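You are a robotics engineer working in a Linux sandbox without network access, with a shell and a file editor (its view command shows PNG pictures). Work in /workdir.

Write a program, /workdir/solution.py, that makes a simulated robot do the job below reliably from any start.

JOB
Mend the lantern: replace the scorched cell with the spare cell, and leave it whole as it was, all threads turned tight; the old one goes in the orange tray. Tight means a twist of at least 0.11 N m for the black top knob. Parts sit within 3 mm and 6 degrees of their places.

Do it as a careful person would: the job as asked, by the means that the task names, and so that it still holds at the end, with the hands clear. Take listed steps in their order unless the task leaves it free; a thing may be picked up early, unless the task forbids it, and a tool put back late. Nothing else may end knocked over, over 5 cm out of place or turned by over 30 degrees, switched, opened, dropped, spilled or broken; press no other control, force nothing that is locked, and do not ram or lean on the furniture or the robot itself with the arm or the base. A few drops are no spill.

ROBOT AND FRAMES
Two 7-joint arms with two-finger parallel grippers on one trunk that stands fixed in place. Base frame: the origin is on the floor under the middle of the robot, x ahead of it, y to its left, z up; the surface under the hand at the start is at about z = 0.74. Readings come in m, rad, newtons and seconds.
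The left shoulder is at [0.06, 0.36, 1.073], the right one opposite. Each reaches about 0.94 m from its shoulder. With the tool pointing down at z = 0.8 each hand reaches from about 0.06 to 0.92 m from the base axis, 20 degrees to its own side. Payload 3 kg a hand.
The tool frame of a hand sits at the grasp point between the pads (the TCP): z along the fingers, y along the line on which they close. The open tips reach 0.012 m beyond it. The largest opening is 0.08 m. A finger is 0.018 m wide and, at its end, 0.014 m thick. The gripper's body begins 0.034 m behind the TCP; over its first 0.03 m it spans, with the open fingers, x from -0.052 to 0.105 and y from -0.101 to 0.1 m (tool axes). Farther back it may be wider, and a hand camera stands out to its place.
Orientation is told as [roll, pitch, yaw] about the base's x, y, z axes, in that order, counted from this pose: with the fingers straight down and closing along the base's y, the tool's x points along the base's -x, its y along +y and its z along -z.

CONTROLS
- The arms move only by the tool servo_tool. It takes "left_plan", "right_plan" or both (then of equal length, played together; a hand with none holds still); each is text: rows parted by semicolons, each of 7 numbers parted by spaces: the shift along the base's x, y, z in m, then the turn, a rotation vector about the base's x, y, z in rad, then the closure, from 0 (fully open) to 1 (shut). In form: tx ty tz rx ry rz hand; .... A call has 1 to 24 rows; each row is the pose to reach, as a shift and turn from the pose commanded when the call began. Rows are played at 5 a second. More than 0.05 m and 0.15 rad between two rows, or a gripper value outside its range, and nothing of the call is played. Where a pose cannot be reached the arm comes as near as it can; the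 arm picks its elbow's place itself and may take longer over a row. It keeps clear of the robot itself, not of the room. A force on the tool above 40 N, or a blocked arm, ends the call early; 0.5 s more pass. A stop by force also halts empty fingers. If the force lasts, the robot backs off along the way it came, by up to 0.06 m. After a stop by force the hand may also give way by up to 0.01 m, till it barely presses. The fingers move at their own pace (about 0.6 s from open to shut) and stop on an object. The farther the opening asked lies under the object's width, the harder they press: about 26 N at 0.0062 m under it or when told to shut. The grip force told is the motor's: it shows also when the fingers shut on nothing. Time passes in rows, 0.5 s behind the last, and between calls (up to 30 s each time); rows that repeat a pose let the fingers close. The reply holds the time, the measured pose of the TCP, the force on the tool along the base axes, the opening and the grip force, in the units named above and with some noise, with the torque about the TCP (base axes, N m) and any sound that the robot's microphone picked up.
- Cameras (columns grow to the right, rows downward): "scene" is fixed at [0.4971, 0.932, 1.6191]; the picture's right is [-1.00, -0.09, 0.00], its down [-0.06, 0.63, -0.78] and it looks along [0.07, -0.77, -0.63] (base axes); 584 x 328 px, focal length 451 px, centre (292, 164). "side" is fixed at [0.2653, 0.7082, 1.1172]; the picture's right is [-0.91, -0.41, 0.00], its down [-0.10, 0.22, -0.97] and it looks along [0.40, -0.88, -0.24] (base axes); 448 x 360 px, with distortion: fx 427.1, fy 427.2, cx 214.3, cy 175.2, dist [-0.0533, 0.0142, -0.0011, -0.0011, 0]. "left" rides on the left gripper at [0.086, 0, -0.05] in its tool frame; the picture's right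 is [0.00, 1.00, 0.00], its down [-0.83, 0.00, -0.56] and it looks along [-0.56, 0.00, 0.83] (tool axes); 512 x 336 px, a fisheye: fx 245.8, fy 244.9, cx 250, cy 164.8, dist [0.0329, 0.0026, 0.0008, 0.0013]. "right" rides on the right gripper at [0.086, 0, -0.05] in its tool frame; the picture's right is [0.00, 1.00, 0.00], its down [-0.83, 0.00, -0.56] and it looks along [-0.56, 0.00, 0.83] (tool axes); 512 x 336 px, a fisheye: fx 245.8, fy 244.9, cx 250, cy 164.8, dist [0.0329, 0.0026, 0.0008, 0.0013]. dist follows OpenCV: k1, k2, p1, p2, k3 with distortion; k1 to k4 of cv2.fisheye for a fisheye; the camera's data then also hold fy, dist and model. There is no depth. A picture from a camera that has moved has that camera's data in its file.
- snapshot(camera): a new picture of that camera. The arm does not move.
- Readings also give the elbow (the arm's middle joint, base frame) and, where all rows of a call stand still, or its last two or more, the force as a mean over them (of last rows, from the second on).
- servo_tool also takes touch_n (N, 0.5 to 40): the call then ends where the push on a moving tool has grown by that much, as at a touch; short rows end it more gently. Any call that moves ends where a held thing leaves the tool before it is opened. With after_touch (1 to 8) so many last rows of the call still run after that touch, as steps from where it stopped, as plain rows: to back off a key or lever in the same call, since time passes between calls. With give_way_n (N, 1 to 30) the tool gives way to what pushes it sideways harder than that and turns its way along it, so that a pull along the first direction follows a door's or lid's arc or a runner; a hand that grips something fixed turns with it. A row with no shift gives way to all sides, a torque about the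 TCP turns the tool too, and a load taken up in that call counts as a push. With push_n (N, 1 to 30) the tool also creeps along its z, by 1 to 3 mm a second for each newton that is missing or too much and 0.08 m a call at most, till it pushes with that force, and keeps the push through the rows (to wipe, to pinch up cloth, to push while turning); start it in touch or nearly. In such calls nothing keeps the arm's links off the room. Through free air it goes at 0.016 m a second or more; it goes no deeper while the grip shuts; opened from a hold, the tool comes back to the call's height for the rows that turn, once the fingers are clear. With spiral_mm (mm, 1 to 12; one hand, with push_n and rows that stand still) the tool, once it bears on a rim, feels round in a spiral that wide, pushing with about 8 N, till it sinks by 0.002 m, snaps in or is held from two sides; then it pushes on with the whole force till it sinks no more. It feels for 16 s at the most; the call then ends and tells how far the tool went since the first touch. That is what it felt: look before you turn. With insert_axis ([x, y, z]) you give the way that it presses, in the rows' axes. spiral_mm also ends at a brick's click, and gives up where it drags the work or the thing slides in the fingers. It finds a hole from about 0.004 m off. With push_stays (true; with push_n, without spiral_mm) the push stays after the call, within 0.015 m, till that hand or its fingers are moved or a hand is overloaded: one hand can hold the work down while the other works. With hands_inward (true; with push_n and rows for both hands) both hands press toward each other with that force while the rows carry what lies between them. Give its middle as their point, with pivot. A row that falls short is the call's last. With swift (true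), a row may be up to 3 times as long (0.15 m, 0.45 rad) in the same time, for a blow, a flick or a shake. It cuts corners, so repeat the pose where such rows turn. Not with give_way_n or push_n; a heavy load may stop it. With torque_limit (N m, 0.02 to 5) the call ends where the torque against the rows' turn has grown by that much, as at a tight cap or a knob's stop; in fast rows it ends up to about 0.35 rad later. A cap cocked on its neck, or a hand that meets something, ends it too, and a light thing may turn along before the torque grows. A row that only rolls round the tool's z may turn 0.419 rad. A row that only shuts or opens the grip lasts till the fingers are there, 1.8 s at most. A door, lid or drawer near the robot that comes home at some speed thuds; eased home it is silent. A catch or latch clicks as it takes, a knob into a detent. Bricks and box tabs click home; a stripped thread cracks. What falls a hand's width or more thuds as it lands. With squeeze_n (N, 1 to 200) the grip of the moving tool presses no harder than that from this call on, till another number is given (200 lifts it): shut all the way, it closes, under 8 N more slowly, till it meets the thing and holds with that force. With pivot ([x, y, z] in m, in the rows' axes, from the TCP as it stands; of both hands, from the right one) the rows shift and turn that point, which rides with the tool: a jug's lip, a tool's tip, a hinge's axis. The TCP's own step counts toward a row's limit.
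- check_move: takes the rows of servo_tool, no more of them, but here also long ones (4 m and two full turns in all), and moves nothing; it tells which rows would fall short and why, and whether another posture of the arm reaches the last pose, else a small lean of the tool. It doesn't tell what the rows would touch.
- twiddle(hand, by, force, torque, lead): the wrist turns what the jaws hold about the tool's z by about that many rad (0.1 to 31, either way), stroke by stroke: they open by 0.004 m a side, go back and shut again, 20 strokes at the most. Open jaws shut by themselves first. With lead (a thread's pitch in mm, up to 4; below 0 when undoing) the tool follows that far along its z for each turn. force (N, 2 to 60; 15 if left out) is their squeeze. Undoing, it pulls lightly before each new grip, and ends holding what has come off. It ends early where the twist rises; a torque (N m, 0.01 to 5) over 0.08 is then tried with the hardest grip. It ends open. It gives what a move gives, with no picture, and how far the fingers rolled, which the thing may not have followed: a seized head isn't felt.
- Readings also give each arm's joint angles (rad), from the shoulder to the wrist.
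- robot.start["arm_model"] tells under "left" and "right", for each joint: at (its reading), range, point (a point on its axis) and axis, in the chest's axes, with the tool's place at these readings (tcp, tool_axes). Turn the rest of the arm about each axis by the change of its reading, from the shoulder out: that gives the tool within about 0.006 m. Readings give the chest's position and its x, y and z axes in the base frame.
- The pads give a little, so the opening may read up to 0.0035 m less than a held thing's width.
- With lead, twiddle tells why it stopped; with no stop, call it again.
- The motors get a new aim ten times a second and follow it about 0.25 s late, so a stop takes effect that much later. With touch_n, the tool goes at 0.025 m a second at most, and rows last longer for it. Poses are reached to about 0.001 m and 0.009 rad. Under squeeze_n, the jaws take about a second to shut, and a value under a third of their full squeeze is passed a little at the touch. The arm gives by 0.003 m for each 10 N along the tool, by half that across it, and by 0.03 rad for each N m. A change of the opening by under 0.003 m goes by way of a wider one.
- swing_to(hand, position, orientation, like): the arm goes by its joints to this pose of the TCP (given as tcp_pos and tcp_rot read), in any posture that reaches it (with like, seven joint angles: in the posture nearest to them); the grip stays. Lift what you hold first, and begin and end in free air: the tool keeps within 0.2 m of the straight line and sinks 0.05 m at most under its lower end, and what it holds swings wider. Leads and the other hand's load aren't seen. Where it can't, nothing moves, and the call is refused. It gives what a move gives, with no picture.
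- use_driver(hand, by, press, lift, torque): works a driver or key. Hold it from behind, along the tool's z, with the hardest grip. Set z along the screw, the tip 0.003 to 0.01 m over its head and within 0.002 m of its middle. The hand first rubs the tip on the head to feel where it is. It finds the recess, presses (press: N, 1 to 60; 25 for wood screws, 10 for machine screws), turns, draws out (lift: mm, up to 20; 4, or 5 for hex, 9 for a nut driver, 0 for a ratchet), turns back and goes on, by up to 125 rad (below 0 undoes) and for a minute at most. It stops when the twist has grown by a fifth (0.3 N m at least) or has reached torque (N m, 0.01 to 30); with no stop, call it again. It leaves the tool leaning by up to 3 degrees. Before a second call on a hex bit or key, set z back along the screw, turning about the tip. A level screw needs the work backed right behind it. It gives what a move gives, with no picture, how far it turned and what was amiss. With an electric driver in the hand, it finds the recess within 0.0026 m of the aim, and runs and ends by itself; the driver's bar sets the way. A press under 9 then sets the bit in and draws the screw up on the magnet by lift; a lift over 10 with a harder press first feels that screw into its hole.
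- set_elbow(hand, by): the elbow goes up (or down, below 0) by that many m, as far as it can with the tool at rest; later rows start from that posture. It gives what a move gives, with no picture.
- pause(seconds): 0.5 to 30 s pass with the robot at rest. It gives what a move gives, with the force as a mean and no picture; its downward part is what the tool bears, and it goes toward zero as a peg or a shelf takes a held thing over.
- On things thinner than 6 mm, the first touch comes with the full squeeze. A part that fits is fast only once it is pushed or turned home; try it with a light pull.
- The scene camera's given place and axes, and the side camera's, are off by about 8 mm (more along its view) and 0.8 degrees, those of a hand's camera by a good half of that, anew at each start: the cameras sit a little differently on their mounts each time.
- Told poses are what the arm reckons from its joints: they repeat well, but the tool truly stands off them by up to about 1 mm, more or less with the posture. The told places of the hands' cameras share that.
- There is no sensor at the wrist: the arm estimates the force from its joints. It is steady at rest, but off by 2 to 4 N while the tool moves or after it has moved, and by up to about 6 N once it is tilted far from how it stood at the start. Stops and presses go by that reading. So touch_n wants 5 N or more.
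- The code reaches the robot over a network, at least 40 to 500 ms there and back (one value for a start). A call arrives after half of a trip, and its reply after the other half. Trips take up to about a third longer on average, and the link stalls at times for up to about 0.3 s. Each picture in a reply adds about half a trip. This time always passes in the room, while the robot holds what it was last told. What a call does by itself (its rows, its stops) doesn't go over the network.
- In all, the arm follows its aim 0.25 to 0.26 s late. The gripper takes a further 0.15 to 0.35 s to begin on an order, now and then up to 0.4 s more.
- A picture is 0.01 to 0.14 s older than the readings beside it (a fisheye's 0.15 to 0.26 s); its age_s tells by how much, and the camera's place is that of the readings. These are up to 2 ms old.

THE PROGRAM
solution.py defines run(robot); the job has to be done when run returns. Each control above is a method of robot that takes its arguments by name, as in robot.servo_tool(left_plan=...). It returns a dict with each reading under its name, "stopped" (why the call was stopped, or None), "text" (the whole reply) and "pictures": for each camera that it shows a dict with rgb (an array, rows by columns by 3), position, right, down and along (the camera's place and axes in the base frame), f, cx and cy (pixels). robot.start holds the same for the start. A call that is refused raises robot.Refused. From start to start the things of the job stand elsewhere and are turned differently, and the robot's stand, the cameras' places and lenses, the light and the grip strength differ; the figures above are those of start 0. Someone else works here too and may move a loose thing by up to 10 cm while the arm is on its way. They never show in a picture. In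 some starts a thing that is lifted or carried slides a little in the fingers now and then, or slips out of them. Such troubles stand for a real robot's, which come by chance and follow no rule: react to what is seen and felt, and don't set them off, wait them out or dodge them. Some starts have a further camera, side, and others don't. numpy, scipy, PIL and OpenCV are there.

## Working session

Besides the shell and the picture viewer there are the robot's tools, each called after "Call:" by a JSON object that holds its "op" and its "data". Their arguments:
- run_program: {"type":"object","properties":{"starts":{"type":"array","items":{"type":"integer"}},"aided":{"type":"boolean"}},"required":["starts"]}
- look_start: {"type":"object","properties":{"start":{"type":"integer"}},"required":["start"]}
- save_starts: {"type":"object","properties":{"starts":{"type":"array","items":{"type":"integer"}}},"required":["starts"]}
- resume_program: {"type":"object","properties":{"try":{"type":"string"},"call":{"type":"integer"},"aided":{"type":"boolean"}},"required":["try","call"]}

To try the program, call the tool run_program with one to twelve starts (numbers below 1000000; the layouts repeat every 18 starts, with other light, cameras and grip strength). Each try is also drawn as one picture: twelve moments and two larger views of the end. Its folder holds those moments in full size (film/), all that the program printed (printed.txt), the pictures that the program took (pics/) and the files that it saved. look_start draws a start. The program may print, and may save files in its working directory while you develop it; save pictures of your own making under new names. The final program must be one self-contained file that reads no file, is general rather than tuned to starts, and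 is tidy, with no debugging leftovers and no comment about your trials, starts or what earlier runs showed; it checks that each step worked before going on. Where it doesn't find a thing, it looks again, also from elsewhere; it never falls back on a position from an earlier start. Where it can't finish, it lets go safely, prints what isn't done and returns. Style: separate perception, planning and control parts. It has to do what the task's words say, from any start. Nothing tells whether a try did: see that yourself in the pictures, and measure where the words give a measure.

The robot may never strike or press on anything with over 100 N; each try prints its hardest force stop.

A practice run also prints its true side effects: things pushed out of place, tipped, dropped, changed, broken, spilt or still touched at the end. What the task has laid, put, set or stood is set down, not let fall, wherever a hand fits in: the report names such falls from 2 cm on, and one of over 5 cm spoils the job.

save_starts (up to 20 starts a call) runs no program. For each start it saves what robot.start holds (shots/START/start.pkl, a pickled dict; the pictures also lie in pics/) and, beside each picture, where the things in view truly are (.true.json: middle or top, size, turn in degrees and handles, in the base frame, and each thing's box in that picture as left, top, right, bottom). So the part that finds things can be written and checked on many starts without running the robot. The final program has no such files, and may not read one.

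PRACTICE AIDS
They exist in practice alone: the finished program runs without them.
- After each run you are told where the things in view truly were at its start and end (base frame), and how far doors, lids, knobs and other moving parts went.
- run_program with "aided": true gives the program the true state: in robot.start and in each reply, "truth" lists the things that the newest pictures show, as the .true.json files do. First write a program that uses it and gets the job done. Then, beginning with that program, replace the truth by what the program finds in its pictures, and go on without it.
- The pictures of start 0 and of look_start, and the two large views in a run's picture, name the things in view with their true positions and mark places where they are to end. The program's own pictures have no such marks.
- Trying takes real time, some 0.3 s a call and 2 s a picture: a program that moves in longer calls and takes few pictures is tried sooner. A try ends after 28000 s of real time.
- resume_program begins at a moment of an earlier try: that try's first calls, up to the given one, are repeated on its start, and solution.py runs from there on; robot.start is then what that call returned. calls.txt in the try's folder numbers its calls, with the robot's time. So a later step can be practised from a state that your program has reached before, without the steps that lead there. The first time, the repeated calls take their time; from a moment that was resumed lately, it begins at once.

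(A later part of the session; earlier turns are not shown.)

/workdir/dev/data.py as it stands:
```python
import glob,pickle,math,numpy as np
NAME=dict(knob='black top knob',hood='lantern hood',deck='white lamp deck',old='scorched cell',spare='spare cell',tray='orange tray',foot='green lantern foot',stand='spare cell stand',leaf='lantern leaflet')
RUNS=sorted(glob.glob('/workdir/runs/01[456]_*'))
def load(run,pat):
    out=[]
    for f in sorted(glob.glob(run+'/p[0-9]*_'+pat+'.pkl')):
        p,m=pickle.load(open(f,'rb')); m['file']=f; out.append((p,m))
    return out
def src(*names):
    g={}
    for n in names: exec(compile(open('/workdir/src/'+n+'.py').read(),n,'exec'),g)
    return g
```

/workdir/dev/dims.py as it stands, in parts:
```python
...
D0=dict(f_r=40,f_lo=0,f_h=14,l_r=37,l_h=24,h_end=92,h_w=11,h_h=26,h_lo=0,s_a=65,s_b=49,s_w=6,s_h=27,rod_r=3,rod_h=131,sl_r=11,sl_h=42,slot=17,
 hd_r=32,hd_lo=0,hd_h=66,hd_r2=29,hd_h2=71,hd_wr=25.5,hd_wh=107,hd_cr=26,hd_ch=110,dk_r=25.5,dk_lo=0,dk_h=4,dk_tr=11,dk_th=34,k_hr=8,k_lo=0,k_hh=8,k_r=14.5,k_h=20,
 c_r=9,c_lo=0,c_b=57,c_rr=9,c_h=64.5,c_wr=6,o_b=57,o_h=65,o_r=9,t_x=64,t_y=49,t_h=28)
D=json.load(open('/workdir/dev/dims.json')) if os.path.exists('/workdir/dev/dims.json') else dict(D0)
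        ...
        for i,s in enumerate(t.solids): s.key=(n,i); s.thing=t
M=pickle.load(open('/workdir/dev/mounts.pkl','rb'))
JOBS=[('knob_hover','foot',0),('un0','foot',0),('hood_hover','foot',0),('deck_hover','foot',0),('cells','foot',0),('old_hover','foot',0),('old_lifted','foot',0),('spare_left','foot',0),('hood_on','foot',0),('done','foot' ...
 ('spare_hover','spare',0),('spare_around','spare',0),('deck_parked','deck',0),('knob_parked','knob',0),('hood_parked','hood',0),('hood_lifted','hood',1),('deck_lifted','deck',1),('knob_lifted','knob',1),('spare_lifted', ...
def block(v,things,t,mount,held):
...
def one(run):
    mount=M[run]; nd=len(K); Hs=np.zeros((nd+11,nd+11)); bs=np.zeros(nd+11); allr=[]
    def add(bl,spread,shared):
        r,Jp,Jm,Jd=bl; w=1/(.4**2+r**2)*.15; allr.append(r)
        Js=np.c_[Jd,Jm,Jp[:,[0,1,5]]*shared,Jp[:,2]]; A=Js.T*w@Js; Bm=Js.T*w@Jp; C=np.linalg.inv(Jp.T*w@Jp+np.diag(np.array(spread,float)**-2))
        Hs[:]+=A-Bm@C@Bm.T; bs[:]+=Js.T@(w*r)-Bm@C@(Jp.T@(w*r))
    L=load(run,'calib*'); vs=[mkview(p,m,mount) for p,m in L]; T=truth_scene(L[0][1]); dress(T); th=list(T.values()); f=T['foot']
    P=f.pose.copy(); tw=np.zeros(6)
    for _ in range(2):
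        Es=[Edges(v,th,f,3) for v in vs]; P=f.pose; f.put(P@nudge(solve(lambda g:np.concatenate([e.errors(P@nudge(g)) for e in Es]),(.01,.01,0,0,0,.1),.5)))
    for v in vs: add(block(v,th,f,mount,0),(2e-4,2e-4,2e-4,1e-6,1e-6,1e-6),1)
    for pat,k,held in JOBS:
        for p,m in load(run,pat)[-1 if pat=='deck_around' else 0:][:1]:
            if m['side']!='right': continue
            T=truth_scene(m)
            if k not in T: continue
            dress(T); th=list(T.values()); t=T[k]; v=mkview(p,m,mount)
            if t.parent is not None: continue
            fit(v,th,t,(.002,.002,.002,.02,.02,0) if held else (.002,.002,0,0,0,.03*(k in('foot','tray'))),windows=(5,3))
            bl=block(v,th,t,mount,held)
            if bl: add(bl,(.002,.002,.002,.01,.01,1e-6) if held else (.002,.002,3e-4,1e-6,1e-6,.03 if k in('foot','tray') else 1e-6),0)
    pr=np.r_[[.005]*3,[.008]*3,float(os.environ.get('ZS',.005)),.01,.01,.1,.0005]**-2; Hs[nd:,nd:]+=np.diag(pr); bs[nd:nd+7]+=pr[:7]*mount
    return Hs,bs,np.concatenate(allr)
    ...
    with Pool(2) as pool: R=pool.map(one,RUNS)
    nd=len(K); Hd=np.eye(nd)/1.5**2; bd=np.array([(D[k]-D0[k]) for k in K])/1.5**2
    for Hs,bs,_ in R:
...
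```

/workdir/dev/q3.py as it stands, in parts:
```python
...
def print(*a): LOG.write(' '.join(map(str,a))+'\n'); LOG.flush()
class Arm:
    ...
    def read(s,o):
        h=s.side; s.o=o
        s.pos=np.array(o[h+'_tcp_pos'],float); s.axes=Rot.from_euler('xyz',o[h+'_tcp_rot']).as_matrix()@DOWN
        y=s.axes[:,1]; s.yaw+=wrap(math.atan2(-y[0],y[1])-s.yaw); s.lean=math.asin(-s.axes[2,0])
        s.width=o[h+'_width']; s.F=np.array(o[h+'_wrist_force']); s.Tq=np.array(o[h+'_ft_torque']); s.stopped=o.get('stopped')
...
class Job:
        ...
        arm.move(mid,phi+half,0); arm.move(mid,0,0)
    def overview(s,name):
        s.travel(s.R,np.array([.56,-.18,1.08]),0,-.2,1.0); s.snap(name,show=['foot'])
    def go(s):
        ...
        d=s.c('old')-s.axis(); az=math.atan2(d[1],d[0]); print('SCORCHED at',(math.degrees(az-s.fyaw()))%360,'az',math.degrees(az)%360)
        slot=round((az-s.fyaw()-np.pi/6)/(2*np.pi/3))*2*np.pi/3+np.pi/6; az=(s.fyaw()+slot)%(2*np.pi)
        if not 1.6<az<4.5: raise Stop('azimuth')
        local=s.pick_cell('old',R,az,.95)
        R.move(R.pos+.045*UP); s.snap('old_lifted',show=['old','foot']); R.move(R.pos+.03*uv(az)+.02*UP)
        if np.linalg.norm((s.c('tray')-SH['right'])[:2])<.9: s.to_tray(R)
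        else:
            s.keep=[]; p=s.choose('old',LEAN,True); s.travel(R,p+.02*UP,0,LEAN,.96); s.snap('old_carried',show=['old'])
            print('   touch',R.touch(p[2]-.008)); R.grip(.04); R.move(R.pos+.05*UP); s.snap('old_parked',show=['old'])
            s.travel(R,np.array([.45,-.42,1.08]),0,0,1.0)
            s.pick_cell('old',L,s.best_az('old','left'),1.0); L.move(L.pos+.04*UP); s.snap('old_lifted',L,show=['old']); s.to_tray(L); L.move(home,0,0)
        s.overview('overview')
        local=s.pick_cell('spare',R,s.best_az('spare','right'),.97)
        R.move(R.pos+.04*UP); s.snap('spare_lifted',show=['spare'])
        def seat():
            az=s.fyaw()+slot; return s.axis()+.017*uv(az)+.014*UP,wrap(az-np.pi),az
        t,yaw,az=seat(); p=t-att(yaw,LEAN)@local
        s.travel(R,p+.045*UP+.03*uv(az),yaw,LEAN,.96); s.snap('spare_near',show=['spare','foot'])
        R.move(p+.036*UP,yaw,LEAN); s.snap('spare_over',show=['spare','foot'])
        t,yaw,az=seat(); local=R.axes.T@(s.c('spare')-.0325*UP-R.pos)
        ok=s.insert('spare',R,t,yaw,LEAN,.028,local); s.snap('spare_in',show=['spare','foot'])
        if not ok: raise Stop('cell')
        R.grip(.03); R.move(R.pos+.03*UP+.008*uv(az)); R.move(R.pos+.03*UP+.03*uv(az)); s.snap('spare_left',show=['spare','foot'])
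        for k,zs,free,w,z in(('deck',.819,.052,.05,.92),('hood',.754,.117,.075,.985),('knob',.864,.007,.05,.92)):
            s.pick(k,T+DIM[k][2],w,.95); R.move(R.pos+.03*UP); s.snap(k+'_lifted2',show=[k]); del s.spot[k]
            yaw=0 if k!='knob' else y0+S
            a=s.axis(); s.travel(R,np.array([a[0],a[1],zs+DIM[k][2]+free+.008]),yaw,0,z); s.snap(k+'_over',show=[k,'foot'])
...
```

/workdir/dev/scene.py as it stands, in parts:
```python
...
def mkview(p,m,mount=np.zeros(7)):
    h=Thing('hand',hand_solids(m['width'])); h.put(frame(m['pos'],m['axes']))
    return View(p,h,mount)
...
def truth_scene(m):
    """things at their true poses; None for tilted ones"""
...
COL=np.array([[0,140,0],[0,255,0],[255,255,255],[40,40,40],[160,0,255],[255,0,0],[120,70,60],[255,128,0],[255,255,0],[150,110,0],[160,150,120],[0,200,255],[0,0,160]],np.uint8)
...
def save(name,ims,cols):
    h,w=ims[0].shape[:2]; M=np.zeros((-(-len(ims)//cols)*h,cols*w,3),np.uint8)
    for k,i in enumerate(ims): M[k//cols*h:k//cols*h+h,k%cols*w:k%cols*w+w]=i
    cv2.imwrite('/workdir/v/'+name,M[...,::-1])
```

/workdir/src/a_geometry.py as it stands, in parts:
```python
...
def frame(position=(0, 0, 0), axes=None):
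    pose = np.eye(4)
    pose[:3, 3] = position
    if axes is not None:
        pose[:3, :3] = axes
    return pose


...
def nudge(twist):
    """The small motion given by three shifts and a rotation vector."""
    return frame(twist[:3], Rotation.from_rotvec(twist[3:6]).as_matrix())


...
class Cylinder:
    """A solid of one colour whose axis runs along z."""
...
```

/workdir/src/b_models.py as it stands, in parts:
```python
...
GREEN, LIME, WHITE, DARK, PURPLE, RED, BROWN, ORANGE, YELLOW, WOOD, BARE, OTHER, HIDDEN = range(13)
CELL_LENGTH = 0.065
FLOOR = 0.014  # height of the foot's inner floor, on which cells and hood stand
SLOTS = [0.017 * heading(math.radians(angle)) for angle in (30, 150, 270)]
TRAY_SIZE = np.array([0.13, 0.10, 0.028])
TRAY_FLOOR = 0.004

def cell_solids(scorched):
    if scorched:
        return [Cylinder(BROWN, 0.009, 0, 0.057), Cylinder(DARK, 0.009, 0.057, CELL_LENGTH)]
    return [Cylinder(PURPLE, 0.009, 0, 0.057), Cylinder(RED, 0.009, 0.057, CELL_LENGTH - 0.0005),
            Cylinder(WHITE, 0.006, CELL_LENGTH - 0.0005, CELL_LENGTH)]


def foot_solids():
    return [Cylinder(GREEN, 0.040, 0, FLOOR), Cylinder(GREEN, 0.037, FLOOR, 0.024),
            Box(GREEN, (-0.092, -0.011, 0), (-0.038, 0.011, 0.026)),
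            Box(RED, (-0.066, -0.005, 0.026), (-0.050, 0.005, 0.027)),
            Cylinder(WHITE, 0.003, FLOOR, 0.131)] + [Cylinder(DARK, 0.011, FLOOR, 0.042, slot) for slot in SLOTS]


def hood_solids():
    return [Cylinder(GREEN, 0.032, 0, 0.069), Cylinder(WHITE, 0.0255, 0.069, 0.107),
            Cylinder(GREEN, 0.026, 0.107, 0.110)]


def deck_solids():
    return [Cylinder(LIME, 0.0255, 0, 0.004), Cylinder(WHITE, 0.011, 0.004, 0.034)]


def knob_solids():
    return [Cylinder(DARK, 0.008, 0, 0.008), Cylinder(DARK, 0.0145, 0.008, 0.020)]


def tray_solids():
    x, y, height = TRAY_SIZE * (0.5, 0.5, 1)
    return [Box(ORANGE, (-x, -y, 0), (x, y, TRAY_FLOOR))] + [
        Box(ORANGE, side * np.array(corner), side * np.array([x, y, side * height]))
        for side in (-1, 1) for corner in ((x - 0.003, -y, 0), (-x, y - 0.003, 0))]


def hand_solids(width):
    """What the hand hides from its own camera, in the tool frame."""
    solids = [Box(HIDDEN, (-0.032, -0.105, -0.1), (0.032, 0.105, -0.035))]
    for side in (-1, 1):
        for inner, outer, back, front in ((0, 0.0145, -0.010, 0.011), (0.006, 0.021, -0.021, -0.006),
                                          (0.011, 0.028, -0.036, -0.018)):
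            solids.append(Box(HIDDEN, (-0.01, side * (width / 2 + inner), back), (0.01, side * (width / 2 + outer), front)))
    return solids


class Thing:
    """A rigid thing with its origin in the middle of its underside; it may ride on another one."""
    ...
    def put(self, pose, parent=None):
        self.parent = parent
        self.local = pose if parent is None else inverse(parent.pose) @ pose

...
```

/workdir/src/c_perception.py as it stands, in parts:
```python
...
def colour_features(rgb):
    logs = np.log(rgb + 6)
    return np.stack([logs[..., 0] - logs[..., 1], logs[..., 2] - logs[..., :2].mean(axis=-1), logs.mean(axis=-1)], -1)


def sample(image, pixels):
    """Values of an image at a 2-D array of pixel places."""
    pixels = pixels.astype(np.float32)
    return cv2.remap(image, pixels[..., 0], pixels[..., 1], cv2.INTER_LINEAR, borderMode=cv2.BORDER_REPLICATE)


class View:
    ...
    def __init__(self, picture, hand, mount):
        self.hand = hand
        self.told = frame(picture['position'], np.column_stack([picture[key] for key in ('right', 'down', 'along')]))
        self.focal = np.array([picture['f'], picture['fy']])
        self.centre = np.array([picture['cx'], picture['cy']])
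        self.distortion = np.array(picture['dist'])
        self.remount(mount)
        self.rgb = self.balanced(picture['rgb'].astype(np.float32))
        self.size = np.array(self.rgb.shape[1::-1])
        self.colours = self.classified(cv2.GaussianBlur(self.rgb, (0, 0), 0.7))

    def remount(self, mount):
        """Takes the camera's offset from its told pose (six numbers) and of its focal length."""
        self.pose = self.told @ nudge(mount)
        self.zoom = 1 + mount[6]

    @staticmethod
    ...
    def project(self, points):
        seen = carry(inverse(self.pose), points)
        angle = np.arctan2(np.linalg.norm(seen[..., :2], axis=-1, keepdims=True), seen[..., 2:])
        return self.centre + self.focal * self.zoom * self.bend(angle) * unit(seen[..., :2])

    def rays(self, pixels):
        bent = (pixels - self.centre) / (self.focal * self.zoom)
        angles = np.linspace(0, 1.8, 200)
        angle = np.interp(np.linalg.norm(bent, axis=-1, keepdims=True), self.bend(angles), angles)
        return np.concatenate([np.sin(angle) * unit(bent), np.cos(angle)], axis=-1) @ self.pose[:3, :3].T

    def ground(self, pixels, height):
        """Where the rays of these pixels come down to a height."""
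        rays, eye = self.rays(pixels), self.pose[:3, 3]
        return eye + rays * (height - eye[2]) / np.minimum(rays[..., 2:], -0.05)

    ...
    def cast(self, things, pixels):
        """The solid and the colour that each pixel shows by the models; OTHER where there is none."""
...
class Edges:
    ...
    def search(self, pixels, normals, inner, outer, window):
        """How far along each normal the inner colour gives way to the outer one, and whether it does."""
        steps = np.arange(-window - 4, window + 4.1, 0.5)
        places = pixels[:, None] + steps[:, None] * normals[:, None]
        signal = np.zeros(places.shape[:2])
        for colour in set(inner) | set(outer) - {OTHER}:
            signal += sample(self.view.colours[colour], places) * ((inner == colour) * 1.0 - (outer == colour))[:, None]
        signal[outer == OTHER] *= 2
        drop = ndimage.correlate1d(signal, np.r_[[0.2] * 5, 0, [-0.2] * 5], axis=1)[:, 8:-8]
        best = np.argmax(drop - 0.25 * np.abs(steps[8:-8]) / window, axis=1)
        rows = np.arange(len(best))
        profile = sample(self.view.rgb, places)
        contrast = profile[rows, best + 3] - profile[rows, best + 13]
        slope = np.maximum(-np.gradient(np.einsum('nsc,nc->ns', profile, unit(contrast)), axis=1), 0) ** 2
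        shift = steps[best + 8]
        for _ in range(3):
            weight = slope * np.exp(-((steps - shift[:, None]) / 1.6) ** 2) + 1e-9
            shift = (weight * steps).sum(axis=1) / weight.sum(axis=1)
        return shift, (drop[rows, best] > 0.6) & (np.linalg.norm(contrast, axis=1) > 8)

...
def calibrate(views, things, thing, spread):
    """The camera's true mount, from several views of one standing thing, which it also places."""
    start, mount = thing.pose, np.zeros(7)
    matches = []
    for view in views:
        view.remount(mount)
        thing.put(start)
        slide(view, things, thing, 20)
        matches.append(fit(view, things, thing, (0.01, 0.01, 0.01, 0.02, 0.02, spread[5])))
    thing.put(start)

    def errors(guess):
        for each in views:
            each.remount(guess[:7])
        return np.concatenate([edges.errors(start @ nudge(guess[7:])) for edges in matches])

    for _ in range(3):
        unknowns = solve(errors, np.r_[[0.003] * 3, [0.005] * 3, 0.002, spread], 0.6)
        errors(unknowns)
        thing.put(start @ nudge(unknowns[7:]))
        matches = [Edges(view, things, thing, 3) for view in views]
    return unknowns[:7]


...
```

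```bash
cd /workdir; export OMP_NUM_THREADS=1 OPENBLAS_NUM_THREADS=1; sed -i "s/self.centre = np.array(\[picture\['cx'\], picture\['cy'\]\])/self.centre = np.array([picture['cx'], picture['cy']]) - 0.5/" src/c_perception.py; python3 - <<'E'
import pickle,json,numpy as np
M=pickle.load(open('dev/mounts.pkl','rb'))
for k in M: M[k]=M[k]+[0,0,0,.002,-.002,0,0]
pickle.dump(M,open('dev/mounts.pkl','wb'))
s=open('dev/dims.py').read()
s=s.replace("nd=len(K); Hd=np.eye(nd)/1.5**2; bd=np.array([(D[k]-D0[k]) for k in K])/1.5**2",
"nd=len(K); FIX=dict(k_h=19.7,hd_ch=109.7,c_h=64.4,hd_lo=0,c_lo=0,dk_lo=0,k_lo=0,slot=17.3); sg=np.array([.01 if k in FIX else 4 for k in K]); Hd=np.diag(sg**-2); bd=np.array([(D[k]-FIX.get(k,D0[k])) for k in K])/sg**2")
s=s.replace(".01,.01,.1,.0005]",".01,.01,.1,.001]")
open('dev/dims.py','w').write(s)
E
for i in 1 2 3 4; do python3 dev/dims.py; done; SHOW=1 python3 dev/dims.py
```

```text
mad 0.235 step 0.97 mount mean [-0.2  0.2 -1.4 -0.8  1.5 -1.2 -2.2] sd [3.3 2.5 4.9 2.8 6.9 4.9 1.4] tz -0.42 0.24
mad 0.259 step 0.16 mount mean [-0.2  0.2 -1.5 -1.   1.4 -1.2 -2.4] sd [3.3 2.5 4.9 2.9 7.  4.9 1.5] tz -0.18 0.25
mad 0.252 step 0.15 mount mean [-0.2  0.2 -1.6 -1.1  1.4 -1.1 -2.6] sd [3.3 2.5 4.9 2.9 7.  4.9 1.5] tz -0.19 0.25
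mad 0.251 step 0.11 mount mean [-0.2  0.2 -1.6 -1.1  1.4 -1.1 -2.7] sd [3.3 2.5 4.9 2.9 7.  4.9 1.5] tz -0.19 0.25
mad 0.250 step 0.07 mount mean [-0.2  0.2 -1.6 -1.1  1.4 -1.1 -2.7] sd [3.3 2.5 4.9 2.9 7.  4.9 1.6] tz -0.20 0.25
{'f_r': 39.6, 'f_lo': 1.2, 'f_h': 13.9, 'l_r': 36.6, 'l_h': 21.3, 'h_end': 91.0, 'h_w': 10.1, 'h_h': 24.4, 'h_lo': 0.8, 's_a': 62.4, 's_b': 45.9, 's_w': 5.3, 's_h': 27.0, 'rod_r': 2.9, 'rod_h': 131.3, 'sl_r': 11.8, 'sl_h': 41.5, 'slot': 17.3, 'hd_r': 31.7, 'hd_lo': -0.0, 'hd_h': 72.4, 'hd_r2': 28.4, 'hd_h2': 75.7, 'hd_wr': 26.1, 'hd_wh': 106.4, 'hd_cr': 26.1, 'hd_ch': 109.7, 'dk_r': 26.9, 'dk_lo': 0.0, 'dk_h': 4.2, 'dk_tr': 11.1, 'dk_th': 34.1, 'k_hr': 8.3, 'k_lo': 0.0, 'k_hh': 10.0, 'k_r': 14.9, 'k_h': 19.7, 'c_r': 9.0, 'c_lo': -0.0, 'c_b': 54.1, 'c_rr': 9.0, 'c_h': 64.4, 'c_wr': 6.9, 'o_b': 54.2, 'o_h': 64.5, 'o_r': 9.0, 't_x': 64.3, 't_y': 49.3, 't_h': 25.8}
```

```bash
cd /workdir; export OMP_NUM_THREADS=1 OPENBLAS_NUM_THREADS=1; cp dev/dims.json dev/dims_a.json; cp dev/mounts.pkl dev/mounts_a.pkl; python3 - <<'E'
s=open('src/c_perception.py').read()
s=s.replace("""        profile = sample(self.view.rgb, places)
""","""        profile = sample(self.view.rgb, places) ** 2.2 / 100 ** 1.2
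""").replace("np.linalg.norm(contrast, axis=1) > 8","np.linalg.norm(contrast, axis=1) > 3")
open('src/c_perception.py','w').write(s)
E
for i in 1 2 3 4; do python3 dev/dims.py; done; SHOW=1 python3 dev/dims.py
```

```text
mad 0.324 step 0.75 mount mean [-0.2  0.3 -1.5 -0.5  1.5 -1.2 -3. ] sd [3.3 2.5 4.9 2.9 7.  4.9 1.1] tz -0.09 0.25
mad 0.255 step 0.40 mount mean [-0.2  0.5 -1.4  0.   1.5 -1.2 -3.3] sd [3.3 2.5 4.9 2.9 7.  4.9 1. ] tz -0.09 0.25
mad 0.247 step 0.20 mount mean [-0.2  0.5 -1.4  0.3  1.5 -1.1 -3.2] sd [3.3 2.5 4.9 2.9 7.  4.9 1. ] tz -0.08 0.25
mad 0.244 step 0.11 mount mean [-0.2  0.5 -1.4  0.4  1.5 -1.1 -3.2] sd [3.3 2.5 4.9 2.9 7.  4.9 1. ] tz -0.08 0.25
mad 0.242 step 0.09 mount mean [-0.2  0.5 -1.4  0.2  1.4 -1.  -3. ] sd [3.3 2.5 4.9 3.  7.  4.9 1. ] tz -0.13 0.26
{'f_r': 40.0, 'f_lo': 1.2, 'f_h': 13.5, 'l_r': 36.8, 'l_h': 21.7, 'h_end': 91.2, 'h_w': 10.3, 'h_h': 24.1, 'h_lo': 0.5, 's_a': 62.1, 's_b': 46.3, 's_w': 4.9, 's_h': 27.0, 'rod_r': 2.8, 'rod_h': 131.2, 'sl_r': 11.9, 'sl_h': 41.8, 'slot': 17.3, 'hd_r': 31.9, 'hd_lo': -0.0, 'hd_h': 72.5, 'hd_r2': 27.9, 'hd_h2': 75.7, 'hd_wr': 26.0, 'hd_wh': 106.2, 'hd_cr': 26.2, 'hd_ch': 109.7, 'dk_r': 27.0, 'dk_lo': 0.0, 'dk_h': 4.3, 'dk_tr': 10.9, 'dk_th': 34.2, 'k_hr': 8.6, 'k_lo': 0.0, 'k_hh': 10.0, 'k_r': 15.0, 'k_h': 19.7, 'c_r': 9.0, 'c_lo': 0.0, 'c_b': 53.9, 'c_rr': 9.0, 'c_h': 64.4, 'c_wr': 6.6, 'o_b': 53.8, 'o_h': 64.2, 'o_r': 9.0, 't_x': 63.7, 't_y': 48.7, 't_h': 27.3}
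```

```bash
cd /workdir; export OMP_NUM_THREADS=1 OPENBLAS_NUM_THREADS=1; cp dev/dims.json dev/dims_b.json; cp dev/mounts.pkl dev/mounts_b.pkl; export ZS=0.00001; for i in 1 2 3; do python3 dev/dims.py; done; SHOW=1 python3 dev/dims.py
```

```text
mad 0.240 step 0.37 mount mean [-0.2  0.5 -2.   0.4  1.5 -1.  -0. ] sd [3.3 2.5 4.9 2.9 7.  4.9 0. ] tz -0.06 0.25
mad 0.237 step 0.05 mount mean [-0.2  0.5 -2.   0.4  1.4 -1.  -0. ] sd [3.3 2.5 4.9 2.9 7.  4.9 0. ] tz -0.08 0.24
mad 0.237 step 0.04 mount mean [-0.2  0.5 -2.   0.3  1.4 -1.  -0. ] sd [3.3 2.5 4.9 2.9 7.  4.9 0. ] tz -0.08 0.24
mad 0.237 step 0.06 mount mean [-0.2  0.5 -2.   0.3  1.4 -0.9 -0. ] sd [3.3 2.5 4.9 2.9 7.  4.9 0. ] tz -0.08 0.24
{'f_r': 39.9, 'f_lo': 1.2, 'f_h': 13.6, 'l_r': 36.7, 'l_h': 21.7, 'h_end': 91.1, 'h_w': 10.3, 'h_h': 24.1, 'h_lo': 0.5, 's_a': 62.1, 's_b': 46.3, 's_w': 4.9, 's_h': 27.0, 'rod_r': 2.7, 'rod_h': 131.3, 'sl_r': 11.9, 'sl_h': 41.9, 'slot': 17.3, 'hd_r': 31.9, 'hd_lo': -0.0, 'hd_h': 72.5, 'hd_r2': 28.0, 'hd_h2': 75.7, 'hd_wr': 25.9, 'hd_wh': 106.4, 'hd_cr': 26.3, 'hd_ch': 109.7, 'dk_r': 27.0, 'dk_lo': 0.0, 'dk_h': 4.3, 'dk_tr': 10.9, 'dk_th': 34.3, 'k_hr': 8.6, 'k_lo': 0.0, 'k_hh': 10.0, 'k_r': 15.0, 'k_h': 19.7, 'c_r': 9.0, 'c_lo': 0.0, 'c_b': 53.9, 'c_rr': 9.0, 'c_h': 64.4, 'c_wr': 6.6, 'o_b': 53.8, 'o_h': 64.2, 'o_r': 9.0, 't_x': 63.7, 't_y': 48.8, 't_h': 26.9}
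```

```bash
cd /workdir; export OMP_NUM_THREADS=1 OPENBLAS_NUM_THREADS=1; python3 - <<'E'
s=open('src/b_models.py').read()
a=s.index('def cell_solids'); b=s.index('def hand_solids')
s=s[:a]+'''def cell_solids(scorched):
    if scorched:
        return [Cylinder(BROWN, 0.009, 0, 0.0538), Cylinder(DARK, 0.009, 0.0538, 0.0643)]
    return [Cylinder(PURPLE, 0.009, 0, 0.0539), Cylinder(RED, 0.009, 0.0539, 0.0644),
            Cylinder(WHITE, 0.0066, 0.0644, CELL_LENGTH)]


def foot_solids():
    return [Cylinder(GREEN, 0.0399, 0.0012, 0.0136), Cylinder(GREEN, 0.0367, 0.0136, 0.0217),
            Box(GREEN, (-0.0911, -0.0103, 0.0005), (-0.036, 0.0103, 0.0241)),
            Box(RED, (-0.0621, -0.0049, 0.0241), (-0.0463, 0.0049, 0.0246)),
            Cylinder(WHITE, 0.0028, FLOOR, ROD_TOP)] + [Cylinder(DARK, 0.012, FLOOR, SLEEVE_TOP, slot) for slot in SLOTS]


def hood_solids():
    return [Cylinder(GREEN, 0.0319, 0, 0.0725), Cylinder(GREEN, 0.028, 0.0725, 0.0757),
            Cylinder(WHITE, 0.0259, 0.0757, 0.1064), Cylinder(GREEN, 0.0263, 0.1064, 0.1097)]


def deck_solids():
    return [Cylinder(LIME, 0.027, 0, 0.0043), Cylinder(WHITE, 0.0109, 0.0043, 0.0343)]


def knob_solids():
    return [Cylinder(DARK, 0.0086, 0, 0.010), Cylinder(DARK, 0.015, 0.010, 0.0197)]


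def tray_solids():
    x, y, height = TRAY_SIZE * (0.5, 0.5, 1)
    walls = [Box(ORANGE, (side * inner[0], side * inner[1], 0), (side * x, side * y, height))
             for side in (-1, 1) for inner in ((x - 0.003, -y), (-x, y - 0.003))]
    return walls + [Box(ORANGE, (-x, -y, 0), (x, y, TRAY_FLOOR))]


'''+s[b:]
s=s.replace("TRAY_SIZE = np.array([0.13, 0.10, 0.028])","TRAY_SIZE = np.array([0.128, 0.098, 0.027])")
s=s.replace("SLOTS = [","SLEEVE_TOP = 0.042\nROD_TOP = 0.131\nSLOTS = [")
open('src/b_models.py','w').write(s)
s=open('src/c_perception.py').read()
s=s.replace('''        """Takes the camera's offset from its told pose (six numbers) and of its focal length."""
        self.pose = self.told @ nudge(mount)
        self.zoom = 1 + mount[6]
''','''        """Takes the camera's offset from its told pose: three shifts and three turns."""
        self.pose = self.told @ nudge(mount)
''').replace("self.focal * self.zoom * self.bend","self.focal * self.bend").replace("/ (self.focal * self.zoom)","/ self.focal")
s=s.replace("np.zeros(7)","np.zeros(6)").replace("guess[:7]","guess[:6]").replace("guess[7:]","guess[6:]").replace("unknowns[7:]","unknowns[6:]").replace("unknowns[:7]","unknowns[:6]").replace("[0.003] * 3, [0.005] * 3, 0.002, spread","[0.002] * 3, [0.003] * 3, spread")
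open('src/c_perception.py','w').write(s)
E
cat > dev/t1.py <<'E'
from scene import *
from scipy import ndimage
M=pickle.load(open('/workdir/dev/mounts.pkl','rb'))
S={}; raw=[]
for r in RUNS:
    for pat in('calib[13]','knob_hover','deck_hover','cells','old_hover','spare_hover','deck_parked','knob_parked','old_parked','old_lifted','spare_over','hood_lifted','deck_lifted','overview','survey1'):
        for p,m in load(r,pat)[:1]:
            if m['side']!='right': continue
            v=mkview(p,m,M[r]); T=truth_scene(m); th=list(T.values())
            g=np.stack(np.meshgrid(np.arange(0,512.,2),np.arange(0,336.,2)),-1); so,L=v.cast(th,g.reshape(-1,2)); L=L.reshape(g.shape[:2])
            F=colour_features(cv2.GaussianBlur(v.rgb,(0,0),.7))[::2,::2]
            for c in range(BARE):
                k=ndimage.binary_erosion(L==c,iterations=1)
                if k.sum()>5: S.setdefault(c,[]).append(F[k][np.random.randint(k.sum(),size=60)])
            W=v.ground(g,TABLE); free=(L==OTHER)&(W[...,0]>.45)&(W[...,0]<.83)&(W[...,1]>-.6)&(W[...,1]<.28)
            a=m['all'].get(NAME['stand'])
            if a:
                st=Thing('s',[Cylinder(WOOD,.023,0,.024)]); st.put(frame([*a['centre'][:2],TABLE])); k=ndimage.binary_erosion(v.cast(th+[st],g.reshape(-1,2))[1].reshape(L.shape)==WOOD)
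                if k.sum()>5: S.setdefault(WOOD,[]).append(F[k][np.random.randint(k.sum(),size=60)])
                free&=np.linalg.norm(W[...,:2]-a['centre'][:2],axis=-1)>.05
            S.setdefault(BARE,[]).append(F[free][np.random.randint(free.sum(),size=200)])
S={c:np.vstack(S[c]) for c in S}; pickle.dump(S,open('/workdir/dev/colours.pkl','wb'))
for c in sorted(S):
    X=S[c]; q=np.percentile(X,[2.5,16,50,84,97.5],axis=0); print(c,len(X),q[2].round(3),((q[3]-q[1])/2).round(3),q[0].round(2),q[4].round(2))
im=np.zeros((900,1800,3),np.uint8)+90
for c in S:
    X=S[c][np.random.permutation(len(S[c]))[:3000]]
    for x in X:
        cv2.circle(im,(int(450+x[0]*330),int(330-x[1]*330)),1,COL[c].tolist(),-1); cv2.circle(im,(int(1350+(x[1]-x[0])*280),int(880-(x[2]-2.5)*280)),1,COL[c].tolist(),-1)
save('a.png',[im],1)
E
python3 dev/t1.py
```

```text
0 20940 [-0.447 -0.113  3.776] [0.104 0.05  0.321] [-0.62 -0.25  2.71] [-0.15 -0.04  4.33]
1 9600 [-0.744 -0.131  3.932] [0.131 0.031 0.219] [-0.9  -0.27  3.38] [-0.3  -0.09  4.31]
2 19500 [-2.000e-03 -5.700e-02  4.774e+00] [0.024 0.046 0.299] [-0.05 -0.68  3.84] [0.12 0.03 5.11]
3 20820 [-0.031 -0.006  3.534] [0.074 0.077 0.335] [-0.22 -0.36  2.55] [0.19 0.15 4.23]
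4 18720 [0.293 0.391 4.109] [0.046 0.101 0.261] [0.16 0.09 3.34] [0.37 0.53 4.45]
5 16080 [ 1.007 -0.602  3.986] [0.135 0.107 0.303] [ 0.57 -0.78  3.17] [ 1.2  -0.28  4.41]
6 9360 [ 0.248 -0.107  3.784] [0.042 0.034 0.194] [ 0.16 -0.22  3.24] [ 0.32 -0.04  4.05]
7 18300 [ 0.675 -0.83   4.112] [0.114 0.183 0.377] [ 0.04 -1.18  3.27] [ 0.91 -0.09  4.67]
9 18180 [ 0.235 -0.527  4.118] [0.026 0.061 0.259] [ 0.19 -0.67  3.26] [ 0.3  -0.42  4.56]
10 70200 [ 0.064 -0.22   4.719] [0.009 0.011 0.177] [ 0.04 -0.25  4.27] [ 0.08 -0.2   4.91]
```

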